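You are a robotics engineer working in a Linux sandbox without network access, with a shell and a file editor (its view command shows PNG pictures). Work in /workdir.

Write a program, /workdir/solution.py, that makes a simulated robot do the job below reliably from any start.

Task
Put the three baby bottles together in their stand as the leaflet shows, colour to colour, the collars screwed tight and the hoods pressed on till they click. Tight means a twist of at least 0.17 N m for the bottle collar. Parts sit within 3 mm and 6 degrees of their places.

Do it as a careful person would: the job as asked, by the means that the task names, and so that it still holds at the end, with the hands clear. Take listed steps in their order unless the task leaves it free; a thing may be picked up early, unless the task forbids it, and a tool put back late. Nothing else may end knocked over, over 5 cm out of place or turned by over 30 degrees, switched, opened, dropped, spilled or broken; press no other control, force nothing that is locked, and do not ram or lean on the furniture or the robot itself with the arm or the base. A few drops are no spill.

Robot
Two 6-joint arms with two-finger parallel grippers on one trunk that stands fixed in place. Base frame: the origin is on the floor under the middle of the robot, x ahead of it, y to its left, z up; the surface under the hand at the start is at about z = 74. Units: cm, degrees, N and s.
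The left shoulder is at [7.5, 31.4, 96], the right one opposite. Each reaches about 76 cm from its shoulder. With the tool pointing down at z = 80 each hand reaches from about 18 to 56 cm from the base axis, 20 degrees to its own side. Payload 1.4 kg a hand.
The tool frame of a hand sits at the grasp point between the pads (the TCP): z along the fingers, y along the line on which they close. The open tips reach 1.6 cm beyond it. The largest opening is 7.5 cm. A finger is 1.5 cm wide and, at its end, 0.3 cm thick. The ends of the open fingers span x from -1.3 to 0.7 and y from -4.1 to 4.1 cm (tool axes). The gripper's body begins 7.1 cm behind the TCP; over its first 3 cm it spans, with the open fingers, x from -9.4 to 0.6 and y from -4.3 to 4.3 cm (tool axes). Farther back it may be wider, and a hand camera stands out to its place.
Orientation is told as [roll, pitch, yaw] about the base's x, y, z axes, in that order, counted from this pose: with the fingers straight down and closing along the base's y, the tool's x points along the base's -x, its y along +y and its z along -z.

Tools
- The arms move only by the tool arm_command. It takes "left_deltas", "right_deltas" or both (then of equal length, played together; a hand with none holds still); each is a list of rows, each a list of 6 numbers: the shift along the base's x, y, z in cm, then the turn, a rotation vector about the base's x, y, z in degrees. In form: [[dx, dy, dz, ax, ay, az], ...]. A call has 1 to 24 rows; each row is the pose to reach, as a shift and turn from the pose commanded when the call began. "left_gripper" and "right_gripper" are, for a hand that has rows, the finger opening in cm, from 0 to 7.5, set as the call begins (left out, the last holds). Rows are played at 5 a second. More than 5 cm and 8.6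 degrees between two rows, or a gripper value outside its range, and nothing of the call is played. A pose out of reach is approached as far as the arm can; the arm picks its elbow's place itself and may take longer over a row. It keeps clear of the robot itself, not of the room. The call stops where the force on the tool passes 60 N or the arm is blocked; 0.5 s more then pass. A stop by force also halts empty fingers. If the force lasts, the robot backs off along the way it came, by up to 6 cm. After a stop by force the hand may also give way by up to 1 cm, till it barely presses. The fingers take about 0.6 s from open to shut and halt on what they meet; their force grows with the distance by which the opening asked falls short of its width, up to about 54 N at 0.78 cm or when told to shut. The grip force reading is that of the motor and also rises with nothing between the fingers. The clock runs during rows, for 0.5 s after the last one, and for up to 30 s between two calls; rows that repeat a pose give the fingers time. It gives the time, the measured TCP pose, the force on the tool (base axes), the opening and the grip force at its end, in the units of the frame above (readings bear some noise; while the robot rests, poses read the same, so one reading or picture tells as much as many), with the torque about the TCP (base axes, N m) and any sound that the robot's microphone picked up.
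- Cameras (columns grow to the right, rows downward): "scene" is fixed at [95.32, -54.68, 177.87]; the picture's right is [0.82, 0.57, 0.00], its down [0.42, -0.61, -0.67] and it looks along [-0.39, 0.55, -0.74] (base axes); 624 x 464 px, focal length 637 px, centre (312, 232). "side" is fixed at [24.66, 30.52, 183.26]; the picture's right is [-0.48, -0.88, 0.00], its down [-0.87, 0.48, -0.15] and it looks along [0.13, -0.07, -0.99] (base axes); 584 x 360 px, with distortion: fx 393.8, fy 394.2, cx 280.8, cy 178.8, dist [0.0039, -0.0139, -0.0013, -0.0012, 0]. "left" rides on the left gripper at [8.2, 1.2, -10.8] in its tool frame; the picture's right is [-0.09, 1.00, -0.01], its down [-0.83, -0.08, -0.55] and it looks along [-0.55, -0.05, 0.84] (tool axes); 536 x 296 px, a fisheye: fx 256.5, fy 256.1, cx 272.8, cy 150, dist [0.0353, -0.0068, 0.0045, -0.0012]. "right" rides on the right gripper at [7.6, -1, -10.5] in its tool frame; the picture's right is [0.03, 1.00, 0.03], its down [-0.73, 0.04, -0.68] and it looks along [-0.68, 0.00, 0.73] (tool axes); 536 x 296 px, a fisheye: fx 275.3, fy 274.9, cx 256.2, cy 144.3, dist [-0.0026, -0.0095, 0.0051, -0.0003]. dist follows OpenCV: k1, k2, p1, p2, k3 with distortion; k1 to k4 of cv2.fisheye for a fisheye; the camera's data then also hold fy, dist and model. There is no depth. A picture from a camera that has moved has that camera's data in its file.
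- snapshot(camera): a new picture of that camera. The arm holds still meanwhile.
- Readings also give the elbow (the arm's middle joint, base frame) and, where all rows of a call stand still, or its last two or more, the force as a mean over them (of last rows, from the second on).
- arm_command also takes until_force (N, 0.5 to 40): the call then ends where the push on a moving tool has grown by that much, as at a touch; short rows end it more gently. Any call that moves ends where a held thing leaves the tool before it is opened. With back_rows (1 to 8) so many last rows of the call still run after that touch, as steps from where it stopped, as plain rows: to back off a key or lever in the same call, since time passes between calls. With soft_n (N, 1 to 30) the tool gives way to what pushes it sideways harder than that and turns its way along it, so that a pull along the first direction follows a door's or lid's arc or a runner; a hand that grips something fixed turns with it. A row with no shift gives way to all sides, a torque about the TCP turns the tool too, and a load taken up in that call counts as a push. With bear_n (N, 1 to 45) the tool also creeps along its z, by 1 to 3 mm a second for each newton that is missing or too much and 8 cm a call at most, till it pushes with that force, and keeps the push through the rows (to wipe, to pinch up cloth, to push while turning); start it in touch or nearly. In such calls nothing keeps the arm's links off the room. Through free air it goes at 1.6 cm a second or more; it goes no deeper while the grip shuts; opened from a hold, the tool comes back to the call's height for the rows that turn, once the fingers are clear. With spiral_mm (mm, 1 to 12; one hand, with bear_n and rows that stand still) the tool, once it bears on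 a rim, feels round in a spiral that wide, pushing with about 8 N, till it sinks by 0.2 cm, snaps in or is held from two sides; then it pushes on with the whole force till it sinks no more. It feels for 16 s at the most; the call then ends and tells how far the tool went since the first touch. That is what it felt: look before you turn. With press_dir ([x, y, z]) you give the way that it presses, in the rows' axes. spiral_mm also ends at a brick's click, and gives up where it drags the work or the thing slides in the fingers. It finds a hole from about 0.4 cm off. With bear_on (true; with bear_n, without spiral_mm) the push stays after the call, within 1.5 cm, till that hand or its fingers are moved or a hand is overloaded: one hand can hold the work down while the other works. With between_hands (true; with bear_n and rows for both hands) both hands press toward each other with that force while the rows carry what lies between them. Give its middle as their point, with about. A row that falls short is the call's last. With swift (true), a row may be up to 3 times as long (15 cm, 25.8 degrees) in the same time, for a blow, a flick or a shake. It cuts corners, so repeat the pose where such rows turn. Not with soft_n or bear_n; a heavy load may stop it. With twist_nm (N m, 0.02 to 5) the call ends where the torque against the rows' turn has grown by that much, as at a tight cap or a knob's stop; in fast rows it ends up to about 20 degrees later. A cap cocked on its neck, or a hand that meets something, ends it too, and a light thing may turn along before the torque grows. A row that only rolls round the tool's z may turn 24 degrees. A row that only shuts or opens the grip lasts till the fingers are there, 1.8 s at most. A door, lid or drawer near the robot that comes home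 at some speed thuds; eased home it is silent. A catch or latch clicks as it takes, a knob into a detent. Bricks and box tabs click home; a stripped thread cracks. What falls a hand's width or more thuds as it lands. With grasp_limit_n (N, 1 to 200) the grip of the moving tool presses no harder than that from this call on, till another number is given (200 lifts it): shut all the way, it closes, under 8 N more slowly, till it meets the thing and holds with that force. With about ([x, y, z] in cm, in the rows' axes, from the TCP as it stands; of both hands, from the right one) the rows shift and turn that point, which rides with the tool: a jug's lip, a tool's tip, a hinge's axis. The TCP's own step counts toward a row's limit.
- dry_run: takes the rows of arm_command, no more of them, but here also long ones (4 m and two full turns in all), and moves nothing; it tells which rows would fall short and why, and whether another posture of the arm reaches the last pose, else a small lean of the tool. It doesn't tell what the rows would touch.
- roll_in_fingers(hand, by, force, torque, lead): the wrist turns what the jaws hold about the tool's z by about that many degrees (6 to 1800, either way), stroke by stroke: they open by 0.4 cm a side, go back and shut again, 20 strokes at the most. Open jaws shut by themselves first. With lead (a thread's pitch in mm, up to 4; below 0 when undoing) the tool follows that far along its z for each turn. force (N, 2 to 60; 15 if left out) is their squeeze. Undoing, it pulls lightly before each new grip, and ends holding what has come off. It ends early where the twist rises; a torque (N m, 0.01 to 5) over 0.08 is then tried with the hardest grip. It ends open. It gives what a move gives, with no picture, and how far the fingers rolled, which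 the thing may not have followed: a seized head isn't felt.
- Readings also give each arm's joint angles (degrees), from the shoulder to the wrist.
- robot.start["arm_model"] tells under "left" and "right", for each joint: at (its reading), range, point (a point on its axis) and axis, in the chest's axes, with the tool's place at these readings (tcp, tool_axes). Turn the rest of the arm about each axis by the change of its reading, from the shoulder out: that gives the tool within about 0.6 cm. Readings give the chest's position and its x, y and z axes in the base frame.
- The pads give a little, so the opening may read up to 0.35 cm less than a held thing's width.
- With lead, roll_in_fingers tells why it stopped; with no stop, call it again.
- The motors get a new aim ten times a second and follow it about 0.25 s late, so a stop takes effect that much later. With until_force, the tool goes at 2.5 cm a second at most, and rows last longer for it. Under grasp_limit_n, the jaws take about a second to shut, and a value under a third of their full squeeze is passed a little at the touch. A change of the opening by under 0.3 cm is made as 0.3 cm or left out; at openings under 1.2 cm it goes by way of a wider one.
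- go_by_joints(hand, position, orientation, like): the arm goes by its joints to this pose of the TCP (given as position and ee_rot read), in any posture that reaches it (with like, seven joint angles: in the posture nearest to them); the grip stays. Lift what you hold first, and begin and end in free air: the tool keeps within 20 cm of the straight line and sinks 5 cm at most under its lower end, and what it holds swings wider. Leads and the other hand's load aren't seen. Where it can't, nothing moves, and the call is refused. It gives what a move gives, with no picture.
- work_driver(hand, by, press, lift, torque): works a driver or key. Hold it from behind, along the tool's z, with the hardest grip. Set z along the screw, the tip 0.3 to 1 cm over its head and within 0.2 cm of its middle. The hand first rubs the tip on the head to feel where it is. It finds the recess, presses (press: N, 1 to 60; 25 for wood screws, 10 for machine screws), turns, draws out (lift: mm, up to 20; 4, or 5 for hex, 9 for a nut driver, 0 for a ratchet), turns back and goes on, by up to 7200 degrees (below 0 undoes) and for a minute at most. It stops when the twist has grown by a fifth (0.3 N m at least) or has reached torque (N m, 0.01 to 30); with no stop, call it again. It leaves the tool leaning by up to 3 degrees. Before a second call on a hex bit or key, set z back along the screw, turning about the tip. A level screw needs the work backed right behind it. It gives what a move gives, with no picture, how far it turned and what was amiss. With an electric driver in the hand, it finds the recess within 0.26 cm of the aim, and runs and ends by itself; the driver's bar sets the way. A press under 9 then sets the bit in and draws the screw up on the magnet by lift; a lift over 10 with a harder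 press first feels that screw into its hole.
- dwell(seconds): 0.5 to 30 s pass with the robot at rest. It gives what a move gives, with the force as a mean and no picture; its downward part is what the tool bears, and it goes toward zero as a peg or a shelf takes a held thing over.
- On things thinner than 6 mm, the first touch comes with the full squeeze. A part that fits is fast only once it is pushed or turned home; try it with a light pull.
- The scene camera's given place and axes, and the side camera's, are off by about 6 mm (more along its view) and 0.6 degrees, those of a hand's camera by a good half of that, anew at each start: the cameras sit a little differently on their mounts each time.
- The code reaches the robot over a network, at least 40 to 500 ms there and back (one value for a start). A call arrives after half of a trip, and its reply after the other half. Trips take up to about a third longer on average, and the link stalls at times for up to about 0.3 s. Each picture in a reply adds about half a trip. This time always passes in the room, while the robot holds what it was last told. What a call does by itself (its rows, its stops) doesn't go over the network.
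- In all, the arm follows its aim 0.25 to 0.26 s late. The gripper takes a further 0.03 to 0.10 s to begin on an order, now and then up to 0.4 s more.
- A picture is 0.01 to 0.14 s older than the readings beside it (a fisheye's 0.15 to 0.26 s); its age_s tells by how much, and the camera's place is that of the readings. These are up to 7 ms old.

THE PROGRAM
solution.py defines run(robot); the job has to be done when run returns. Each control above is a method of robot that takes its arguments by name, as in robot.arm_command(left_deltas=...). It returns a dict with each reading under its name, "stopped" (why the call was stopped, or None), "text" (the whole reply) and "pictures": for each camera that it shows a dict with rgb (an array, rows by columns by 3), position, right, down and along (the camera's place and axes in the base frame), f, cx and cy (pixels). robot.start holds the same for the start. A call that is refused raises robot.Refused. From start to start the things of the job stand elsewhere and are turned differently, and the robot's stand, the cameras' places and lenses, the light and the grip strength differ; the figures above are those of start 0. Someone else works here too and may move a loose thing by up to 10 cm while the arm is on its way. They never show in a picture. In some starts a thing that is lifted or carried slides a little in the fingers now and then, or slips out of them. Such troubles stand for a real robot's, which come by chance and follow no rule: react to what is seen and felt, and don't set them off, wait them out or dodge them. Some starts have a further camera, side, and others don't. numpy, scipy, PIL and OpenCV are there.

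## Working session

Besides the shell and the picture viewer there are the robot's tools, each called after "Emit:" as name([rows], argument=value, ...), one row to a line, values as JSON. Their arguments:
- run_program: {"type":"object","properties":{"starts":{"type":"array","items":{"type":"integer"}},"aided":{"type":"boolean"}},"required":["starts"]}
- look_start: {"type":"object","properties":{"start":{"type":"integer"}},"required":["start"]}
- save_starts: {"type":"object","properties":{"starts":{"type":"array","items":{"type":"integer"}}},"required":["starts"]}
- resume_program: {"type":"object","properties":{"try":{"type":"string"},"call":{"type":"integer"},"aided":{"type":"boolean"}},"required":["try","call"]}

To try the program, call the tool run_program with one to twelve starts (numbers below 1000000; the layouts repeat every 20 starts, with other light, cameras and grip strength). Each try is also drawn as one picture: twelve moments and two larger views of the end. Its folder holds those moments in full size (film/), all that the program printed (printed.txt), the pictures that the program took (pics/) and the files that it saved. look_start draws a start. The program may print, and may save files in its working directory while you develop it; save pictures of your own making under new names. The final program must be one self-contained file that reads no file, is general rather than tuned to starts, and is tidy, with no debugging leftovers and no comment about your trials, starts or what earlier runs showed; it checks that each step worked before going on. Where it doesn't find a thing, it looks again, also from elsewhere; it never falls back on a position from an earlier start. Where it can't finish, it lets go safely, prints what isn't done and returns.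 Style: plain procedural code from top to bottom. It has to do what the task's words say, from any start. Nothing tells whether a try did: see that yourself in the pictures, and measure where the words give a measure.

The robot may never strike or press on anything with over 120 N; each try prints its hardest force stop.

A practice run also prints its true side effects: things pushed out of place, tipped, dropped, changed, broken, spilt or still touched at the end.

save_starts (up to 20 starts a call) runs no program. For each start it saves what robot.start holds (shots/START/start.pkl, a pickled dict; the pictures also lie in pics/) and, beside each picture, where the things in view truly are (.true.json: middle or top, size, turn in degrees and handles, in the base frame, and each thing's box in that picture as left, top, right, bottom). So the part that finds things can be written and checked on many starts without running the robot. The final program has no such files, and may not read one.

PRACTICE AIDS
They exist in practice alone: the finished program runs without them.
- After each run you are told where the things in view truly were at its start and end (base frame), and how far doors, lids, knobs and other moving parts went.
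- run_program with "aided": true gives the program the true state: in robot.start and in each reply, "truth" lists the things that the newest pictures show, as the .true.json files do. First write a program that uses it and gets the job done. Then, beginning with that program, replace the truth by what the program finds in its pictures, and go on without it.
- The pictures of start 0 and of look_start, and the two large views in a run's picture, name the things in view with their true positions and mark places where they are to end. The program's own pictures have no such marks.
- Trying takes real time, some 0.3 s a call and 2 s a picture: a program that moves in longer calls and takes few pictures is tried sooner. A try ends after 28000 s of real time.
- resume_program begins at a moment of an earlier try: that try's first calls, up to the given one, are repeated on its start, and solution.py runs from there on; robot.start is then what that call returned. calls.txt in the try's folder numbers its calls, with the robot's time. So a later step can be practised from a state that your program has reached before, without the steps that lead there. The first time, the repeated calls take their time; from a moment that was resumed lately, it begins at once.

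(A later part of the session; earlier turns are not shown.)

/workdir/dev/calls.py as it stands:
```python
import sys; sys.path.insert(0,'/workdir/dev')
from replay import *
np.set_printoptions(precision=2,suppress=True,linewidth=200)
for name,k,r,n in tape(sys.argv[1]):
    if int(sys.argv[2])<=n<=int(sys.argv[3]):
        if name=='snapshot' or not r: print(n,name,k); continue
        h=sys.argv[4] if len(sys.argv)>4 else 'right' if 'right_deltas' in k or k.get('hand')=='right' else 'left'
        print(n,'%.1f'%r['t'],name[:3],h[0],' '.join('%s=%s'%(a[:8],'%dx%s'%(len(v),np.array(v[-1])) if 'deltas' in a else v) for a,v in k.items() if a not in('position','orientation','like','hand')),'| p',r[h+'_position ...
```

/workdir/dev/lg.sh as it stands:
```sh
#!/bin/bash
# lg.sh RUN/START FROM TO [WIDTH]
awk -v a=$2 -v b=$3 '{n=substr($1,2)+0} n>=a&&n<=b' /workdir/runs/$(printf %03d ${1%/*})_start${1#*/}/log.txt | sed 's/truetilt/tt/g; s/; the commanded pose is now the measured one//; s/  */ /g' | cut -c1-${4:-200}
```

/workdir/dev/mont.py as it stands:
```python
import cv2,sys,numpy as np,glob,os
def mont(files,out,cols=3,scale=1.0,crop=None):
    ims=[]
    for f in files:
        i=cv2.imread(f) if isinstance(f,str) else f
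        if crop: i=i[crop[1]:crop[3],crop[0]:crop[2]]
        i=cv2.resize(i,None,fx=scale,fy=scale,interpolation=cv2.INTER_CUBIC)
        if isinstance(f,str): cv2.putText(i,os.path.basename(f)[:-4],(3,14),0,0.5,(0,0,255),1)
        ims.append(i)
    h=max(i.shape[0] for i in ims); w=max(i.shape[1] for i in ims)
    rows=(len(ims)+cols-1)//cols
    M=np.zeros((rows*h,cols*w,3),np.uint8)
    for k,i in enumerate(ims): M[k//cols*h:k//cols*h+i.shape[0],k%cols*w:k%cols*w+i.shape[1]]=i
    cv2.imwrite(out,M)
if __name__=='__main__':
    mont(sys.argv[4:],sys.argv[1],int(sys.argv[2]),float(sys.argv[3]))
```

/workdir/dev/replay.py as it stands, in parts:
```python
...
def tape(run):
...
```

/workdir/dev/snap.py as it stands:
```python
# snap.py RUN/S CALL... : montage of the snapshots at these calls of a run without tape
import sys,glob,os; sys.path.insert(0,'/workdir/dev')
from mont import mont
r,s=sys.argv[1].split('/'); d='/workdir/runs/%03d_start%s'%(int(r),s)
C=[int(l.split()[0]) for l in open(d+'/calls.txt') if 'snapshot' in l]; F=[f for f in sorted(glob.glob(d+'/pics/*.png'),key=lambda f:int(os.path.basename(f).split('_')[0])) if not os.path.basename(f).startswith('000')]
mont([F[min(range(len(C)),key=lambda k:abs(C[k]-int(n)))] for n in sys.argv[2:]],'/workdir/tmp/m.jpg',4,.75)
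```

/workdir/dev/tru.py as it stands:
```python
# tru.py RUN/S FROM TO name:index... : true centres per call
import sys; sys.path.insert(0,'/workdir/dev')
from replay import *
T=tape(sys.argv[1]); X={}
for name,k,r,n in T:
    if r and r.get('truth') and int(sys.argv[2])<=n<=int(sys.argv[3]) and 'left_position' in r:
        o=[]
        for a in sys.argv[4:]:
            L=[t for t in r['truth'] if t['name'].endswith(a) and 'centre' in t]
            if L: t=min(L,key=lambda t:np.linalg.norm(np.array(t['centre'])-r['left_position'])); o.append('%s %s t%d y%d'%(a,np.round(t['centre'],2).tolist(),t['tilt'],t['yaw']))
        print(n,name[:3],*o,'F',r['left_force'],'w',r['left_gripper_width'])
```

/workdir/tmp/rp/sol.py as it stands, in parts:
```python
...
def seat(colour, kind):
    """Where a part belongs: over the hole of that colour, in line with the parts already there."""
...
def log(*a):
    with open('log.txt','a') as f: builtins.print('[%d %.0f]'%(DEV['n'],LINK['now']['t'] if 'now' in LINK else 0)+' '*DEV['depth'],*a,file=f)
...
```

View /workdir/tmp/m.jpg

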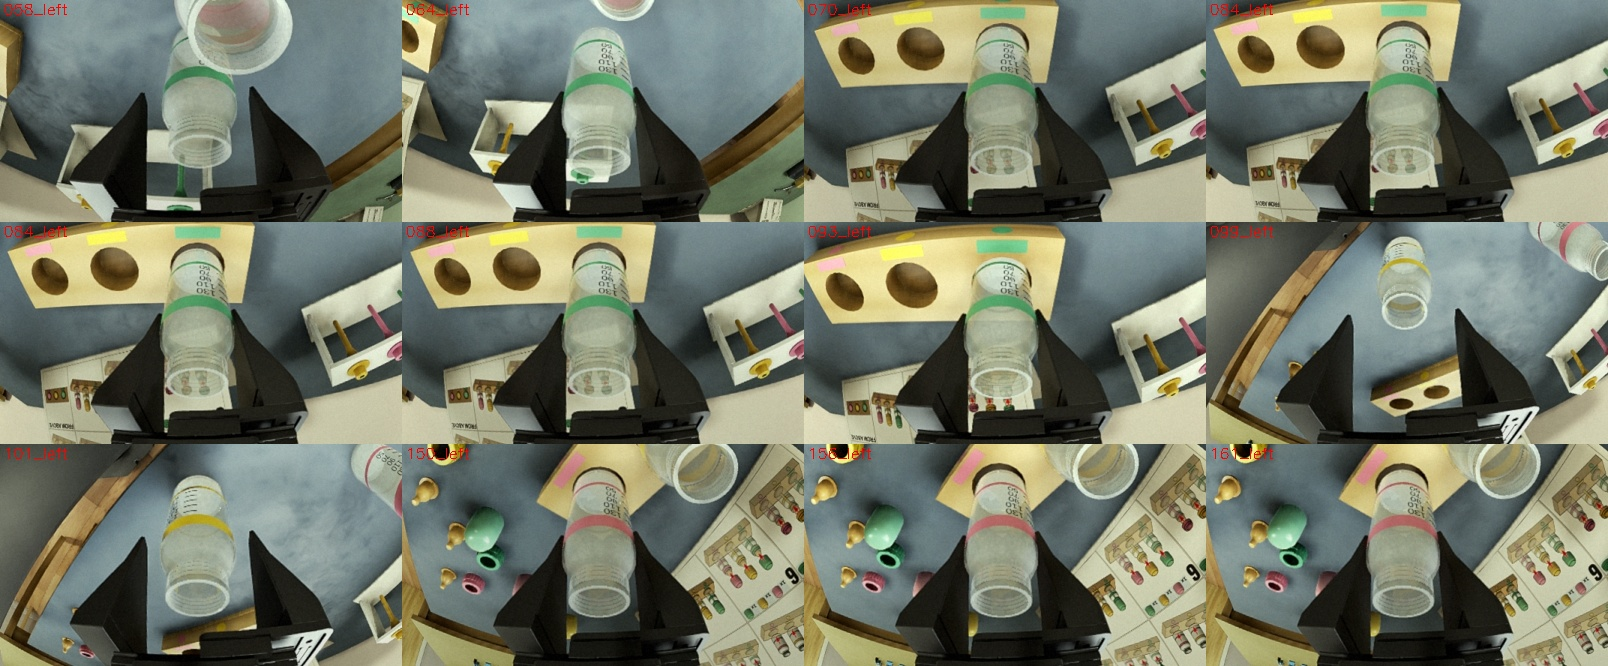

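```bash
cd /workdir && export OMP_NUM_THREADS=1; A=$(awk '$4=="snapshot"&&$1>415&&$1<480{printf "%s ",$1}' runs/033_start68/calls.txt); echo $A; python3 dev/snap.py 33/68 $(echo $A | cut -d' ' -f1-12); cp tmp/m.jpg tmp/m2.jpg;  python3 dev/snap.py 33/69 279 281 285 289 291 293 295 297 299 303 312 314
```

```text
421 425 431 435 438 440 442 446 448 450 452 454 456 458 460 462 464 466 468 470 472 475 477 479
```

View /workdir/tmp/m2.jpg

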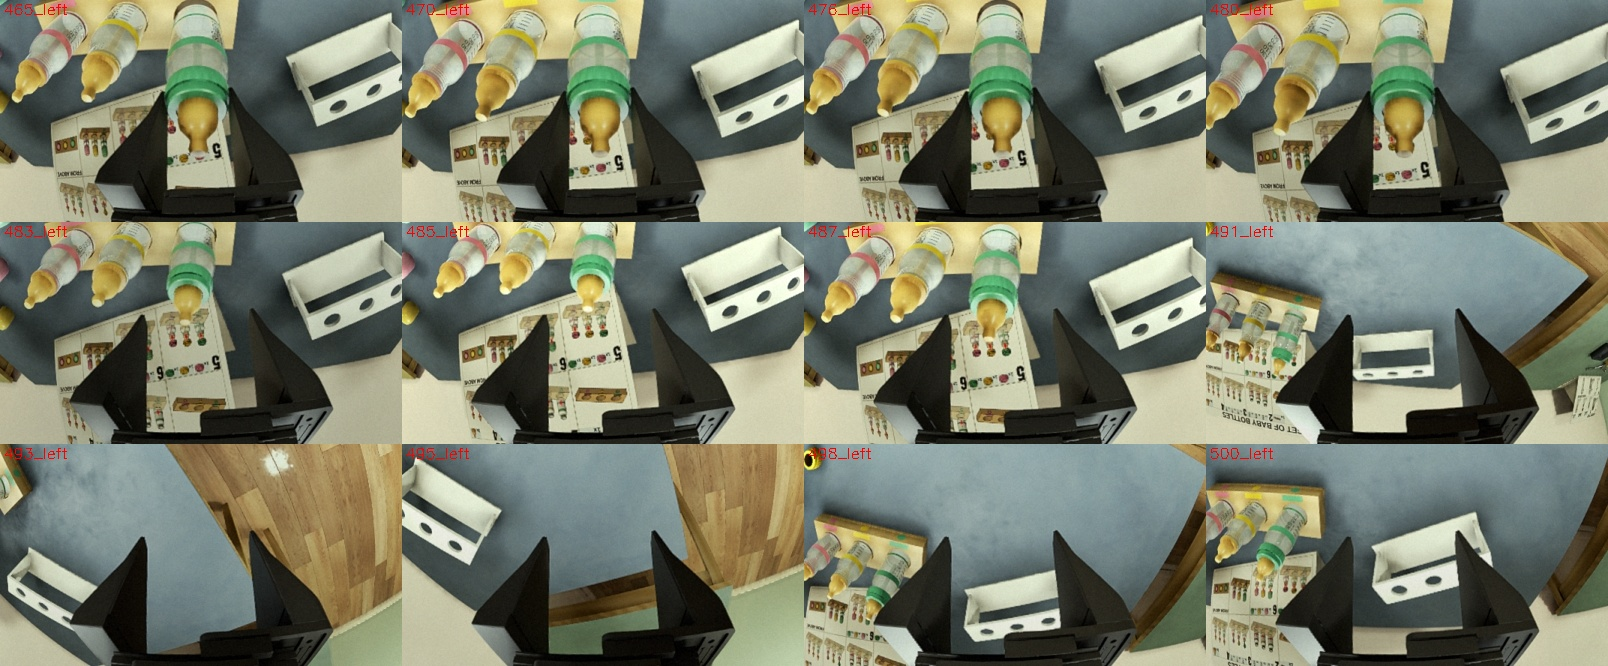

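View /workdir/tmp/m.jpg

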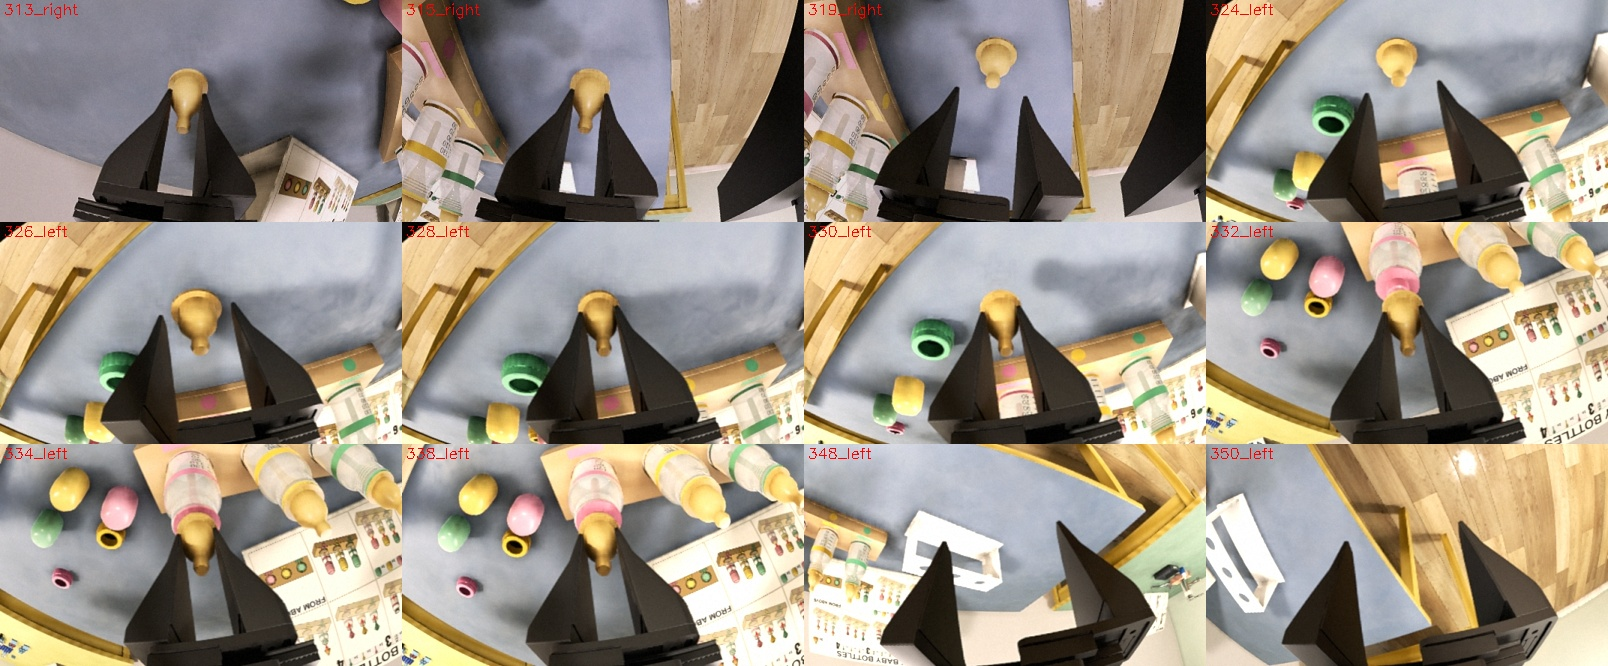

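```bash
cd /workdir && cat > dev/seated.py <<'E'
import sys,re,glob,collections
R=collections.defaultdict(list)
for r in sys.argv[1:]:
  for d in sorted(glob.glob('/workdir/runs/%03d_*'%int(r))):
    L=open(d+'/log.txt').read().split('\n'); col=False
    for i,l in enumerate(L):
        if 'fit_part collar' in l: col=True
        if 'check_seated' in l:
            t=l.split()[3]; key=t[1:]
            if key=='bot' and col: key='bot+'; t=t[0]+'col'
            o=[]
            for m in L[i+1:]:
                if ' look ' not in m: break
                o.append('/'.join(re.findall(t+r':(\S+)',m)) or '-')
            R[key].append((d[-11:-8]+'/'+d[-2:]+':'+l.split()[0][1:],o))
for k,v in R.items():
    print(k,len(v),'multi:',[(a,b) for a,b in v if len(b)>1][:14]); print('   low:',sorted((min(int(x.strip('?X')) for x in b[-1].split('/')),a) for a,b in v if b and b[-1]!='-')[:8])
E
python3 dev/seated.py 30 31 34; export OMP_NUM_THREADS=1; grep -n "check_seated .bot" runs/034_start68/log.txt | tail -3
```

```text
bot 79 multi: [('034/74:68', ['70', '77', '57'])]
   low: [(57, '034/74:68'), (77, '031/43:65'), (78, '030/41:96'), (78, '030/43:110'), (78, '030/43:65'), (78, '030/43:89'), (78, '031/43:87'), (79, '030/45:161')]
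ven 78 multi: []
   low: [(75, '031/47:178'), (77, '030/41:159'), (81, '030/46:178'), (85, '030/47:209'), (86, '030/41:214'), (86, '030/43:161'), (86, '030/46:201'), (86, '034/69:233')]
tea 86 multi: []
   low: [(40, '034/74:373'), (44, '034/74:362'), (69, '031/43:332'), (73, '034/74:335'), (75, '034/74:296'), (76, '031/50:266'), (77, '030/45:389'), (77, '031/54:382')]
bot+ 70 multi: []
   low: [(90, '031/43:582'), (90, '031/50:395'), (90, '031/57:420'), (91, '031/52:480'), (91, '031/56:394'), (94, '030/42:477'), (94, '030/45:540'), (94, '030/49:483')]
hoo 69 multi: [('031/50:734', ['92', '89', '74']), ('031/55:889', ['83', '78', '86'])]
   low: [(74, '031/50:734'), (85, '031/51:837'), (86, '031/55:889'), (92, '031/52:761'), (93, '030/42:806'), (93, '030/45:918'), (93, '031/51:926'), (93, '034/69:782')]
291:[427 628]  check_seated gbot green 
364:[568 847]  check_seated ybot yellow 
436:[711 1067]  check_seated pbot pink 
```

```bash
cd /workdir && python3 - <<'E'
import sys; sys.path.insert(0,'dev')
from mont import mont
import cv2
P='runs/033_start68/pics/%d_left.png'
a=[cv2.imread(P%480)[0:200,100:340],cv2.imread(P%487)[0:200,100:340],cv2.imread(P%500)[20:220,0:240]]
mont(a,'tmp/m.jpg',3,2.0)
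E
```

```text
(no output)
```

View /workdir/tmp/m.jpg

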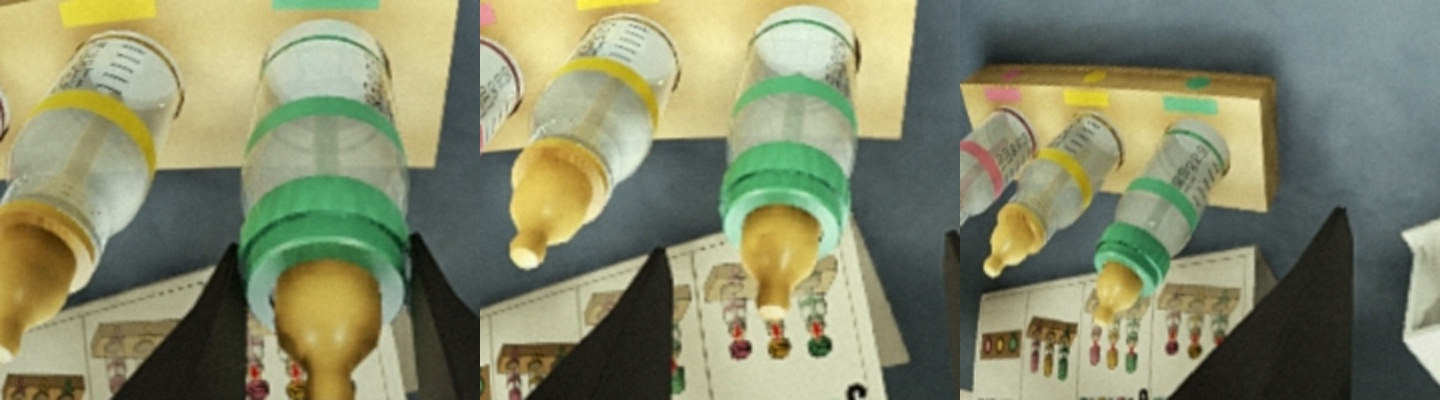

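```bash
cd /workdir && export OMP_NUM_THREADS=1; cat > dev/insb.py <<'E'
import sys,re; sys.path.insert(0,'/workdir/dev')
from replay import *
# insb.py RUN...: per bottle insertion with collar: est height, true height before release, collar offset from its later rest (ahead, aside; mm), stand shift
for r_ in sys.argv[1:]:
 for d in sorted(glob.glob(W+'runs/%03d_*'%int(r_))):
    L=open(d+'/log.txt').read().split('\n'); T={t[3]:t for t in tape(os.path.basename(d)) if t[2]}; z0=[t for t in T[0][2]['truth'] if t['name']=='bottle stand'][0]['foot_top_z'][0]; print(d[-2:],end=': '); col=False
    for l in L:
        col|='fit_part collar' in l
        m=re.match(r'\[(\d+) \d+\] +-> .bot at \[(.*?)\] .* seat \[(.*?)\]',l)
        if m and col:
            n=int(m[1]); at_=np.array(m[2].split(),float); seat=np.array(m[3].split(),float)
            g=lambda k,nm:min([np.array(t['centre']) for t in T[k][2]['truth'] if t['name']==nm] or [np.zeros(3)],key=lambda c:np.linalg.norm(c[:2]-seat[:2]))
            u=seat[:2]-[6,30]; u/=np.linalg.norm(u); o=10*(g(n,'bottle collar')-g(n+2,'bottle collar'))
            print('%.1f %.1f (%.0f,%.0f) est%.0f'%(at_[2]-.78,o[2]/10,o[:2]@u,u[0]*o[1]-u[1]*o[0],10*(at_-seat)[:2]@u),end=' | ')
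    print()
E
python3 dev/insb.py 31 34
```

```text
43: 0.2 0.1 (1,0) est-3 | -0.0 0.0 (-0,1) est-1 | 0.2 0.1 (0,0) est-2 | 
47: 0.2 0.2 (0,0) est-1 | 0.1 0.0 (1,0) est-2 | 0.1 0.0 (-1,-0) est-2 | 
50: 0.1 0.0 (0,0) est-2 | 0.1 0.1 (0,-1) est-1 | 0.0 0.0 (1,0) est-1 | 
51: 0.3 0.1 (1,0) est-2 | 0.2 0.2 (0,-1) est-2 | 0.3 0.2 (1,0) est-2 | 
52: 0.2 0.1 (0,0) est-2 | 0.1 0.0 (1,0) est-2 | 0.2 0.1 (0,0) est-2 | 
53: 0.3 0.2 (1,1) est-1 | 0.2 0.2 (1,0) est-0 | 0.0 0.0 (0,-1) est-1 | 
54: 
55: 0.2 0.2 (2,0) est-1 | 0.2 0.1 (0,0) est-1 | 0.0 0.0 (0,0) est-2 | 
56: 0.2 0.1 (1,-0) est-0 | 0.1 0.0 (0,0) est-2 | 0.1 0.1 (0,0) est-1 | 
57: 0.3 0.3 (1,1) est-1 | 0.0 0.1 (-0,1) est-1 | 0.4 0.4 (0,0) est-2 | 
58: 0.1 0.1 (1,-1) est-2 | 0.0 0.0 (1,1) est-2 | 0.0 0.0 (1,-1) est-2 | 
59: 0.2 0.0 (1,1) est-0 | 0.3 0.2 (0,0) est-1 | 0.1 0.2 (1,0) est-1 | 
68: 1.4 1.4 (-1,0) est-2 | 1.5 1.4 (-2,1) est-2 | 0.1 0.0 (0,0) est-2 | 
69: 0.4 0.3 (1,-1) est-0 | 0.2 0.1 (1,0) est-2 | 0.0 0.0 (0,0) est-1 | 
71: 0.3 0.2 (0,-1) est-2 | 0.2 0.2 (1,-1) est-1 | 0.2 0.1 (0,-1) est-2 | 
74: 
```

```bash
cd /workdir && export OMP_NUM_THREADS=1; python3 dev/tru.py 34/68 419 428 stand bottle collar; bash dev/lg.sh 34/68 412 427 260 | sed 's/look l.*|/look |/'; python3 dev/calls.py 34/68 422 425
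```

```text
419 arm stand [49.2, 22.8, 76.0] t0 y-93 bottle [49.8, 31.3, 84.2] t1 y-148 collar [49.7, 31.2, 90.0] t1 y109 F [-9.8, -0.7, -3.0] w 4.38
420 arm stand [49.2, 22.8, 76.0] t0 y-93 bottle [49.8, 31.3, 84.3] t1 y-148 collar [49.8, 31.2, 90.0] t1 y109 F [9.2, -0.4, 2.1] w 4.38
422 arm stand [49.2, 22.8, 76.0] t0 y-93 bottle [49.6, 31.3, 83.6] t0 y-148 collar [49.6, 31.2, 89.4] t0 y109 F [-6.0, -0.1, 0.0] w 4.38
423 arm stand [49.2, 22.8, 76.0] t0 y-93 bottle [49.5, 31.3, 83.2] t1 y-148 collar [49.6, 31.2, 88.9] t1 y109 F [-4.8, -0.5, -0.9] w 4.38
424 arm stand [49.2, 22.8, 76.0] t0 y-93 bottle [49.5, 31.3, 83.1] t1 y-148 collar [49.6, 31.2, 88.9] t1 y109 F [-1.9, 0.8, 0.9] w 4.38
425 arm stand [49.2, 22.8, 76.0] t0 y-93 bottle [49.5, 31.3, 82.6] t0 y-148 collar [49.5, 31.2, 88.4] t0 y109 F [8.9, -1.1, 9.1] w 4.38
427 arm stand [49.2, 22.8, 76.0] t0 y-93 bottle [49.6, 31.2, 81.2] t0 y-150 collar [49.6, 31.2, 87.0] t0 y107 F [-3.1, -0.7, -0.5] w 7.48
428 arm stand [49.2, 22.8, 76.0] t0 y-93 bottle [49.6, 31.2, 81.2] t0 y-150 collar [49.6, 31.2, 87.0] t0 y107 F [-5.7, -0.9, -2.2] w 7.48
[413 613] look | gcol at [48.92 30.6 14.41] tilt 0.9 err [-0.47 -0.6 0.06] tt 0 inhand [ 0.14 -0.02 1.9 ] 10.1
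[420 621] settle 0.08 7 [-0.56 -0.08 -0.34] [-0.02 -0.01 -0.01]
[421 621] look | gcol at [49.26 30.63 14.75] tilt 0.3 err [-0.45 -0.57 0.1 ] tt 1 inhand [ 0.14 -0.02 1.9 ] 10.1
[424 625] settle 0.11 3 [ 0.45 -0.02 1. ] [-0.1 -0.02 -0.19]
[426 626] look | gcol at [49.06 30.6 13.05] tilt 0.8 err [-0.43 -0.6 -0. ] tt 0 inhand [ 0.14 -0.02 1.89] 10.2
[426 626] -> gbot at [49.05 30.6 2.18] tilt 0.1 err [-0.43 -0.69 -0.02] tt 0 inhand [ 1.93 -0.06 12.61] 9.6 seat [49.2 30.68 0.78] left tcp [48.89 30.61 14.94] F [8.9, -1.1, 9.1] M [0.02, 0.36, 0.09] w 4.38 g 58.5 || gbot[-0.43 -0.69 -0.02] gven[-0.33 -0.69 0.
[427 628] check_seated gbot green 
422 622.7 arm l left_del=2x[-0.16 -0.   -1.59 -0.04  2.07 -0.  ] | p [49.48, 31.18, 90.38] F [-6.0, -0.1, 0.0] M [-0.02, -0.05, -0.01] w 4.38 g 58.9  
423 623.7 arm l left_del=1x[-0.16 -0.02 -0.55 -0.02  0.8   0.  ] | p [49.42, 31.2, 89.93] F [-4.8, -0.5, -0.9] M [0.03, 0.07, -0.01] w 4.38 g 58.6  
424 624.8 arm l left_del=1x[-0.03 -0.   -0.23 -0.    0.19  0.  ] | p [49.44, 31.22, 89.88] F [-1.9, 0.8, 0.9] M [0.03, 0.04, 0.03] w 4.38 g 58.5  
425 626.2 arm l left_del=3x[ 0.17  0.05 -1.66 -0.64 -1.2  -0.08] | p [49.46, 31.27, 89.32] F [8.9, -1.1, 9.1] M [0.02, 0.36, 0.09] w 4.38 g 58.5  
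```

```bash
cd /workdir && python3 - <<'E'
import sys; sys.path.insert(0,'dev')
from mont import mont
import cv2
P='runs/033_start71/pics/%d_left.png'
mont([cv2.imread(P%k)[80:225,200:340] for k in (417,426,430)],'tmp/m.jpg',3,3.0)
E
grep -h "look l.*| .col" runs/03[14]*/log.txt | sed 's/.*inhand \[\(.*\)\] \(.*\)/\1 \2/' | awk '{a=$4*3.14159/180; d=$3*cos(a)+$1*sin(a); t=1.55*cos(a)+0.75*sin(a); printf "%.1f\n", d-t}' | sort -n | uniq -c | awk '{printf "%s×%s ",$2,$1}'
```

```text
-0.2×1 -0.1×1 -0.0×12 0.0×42 0.1×111 0.2×204 0.3×237 0.4×146 0.5×85 0.6×10 0.7×1 
```

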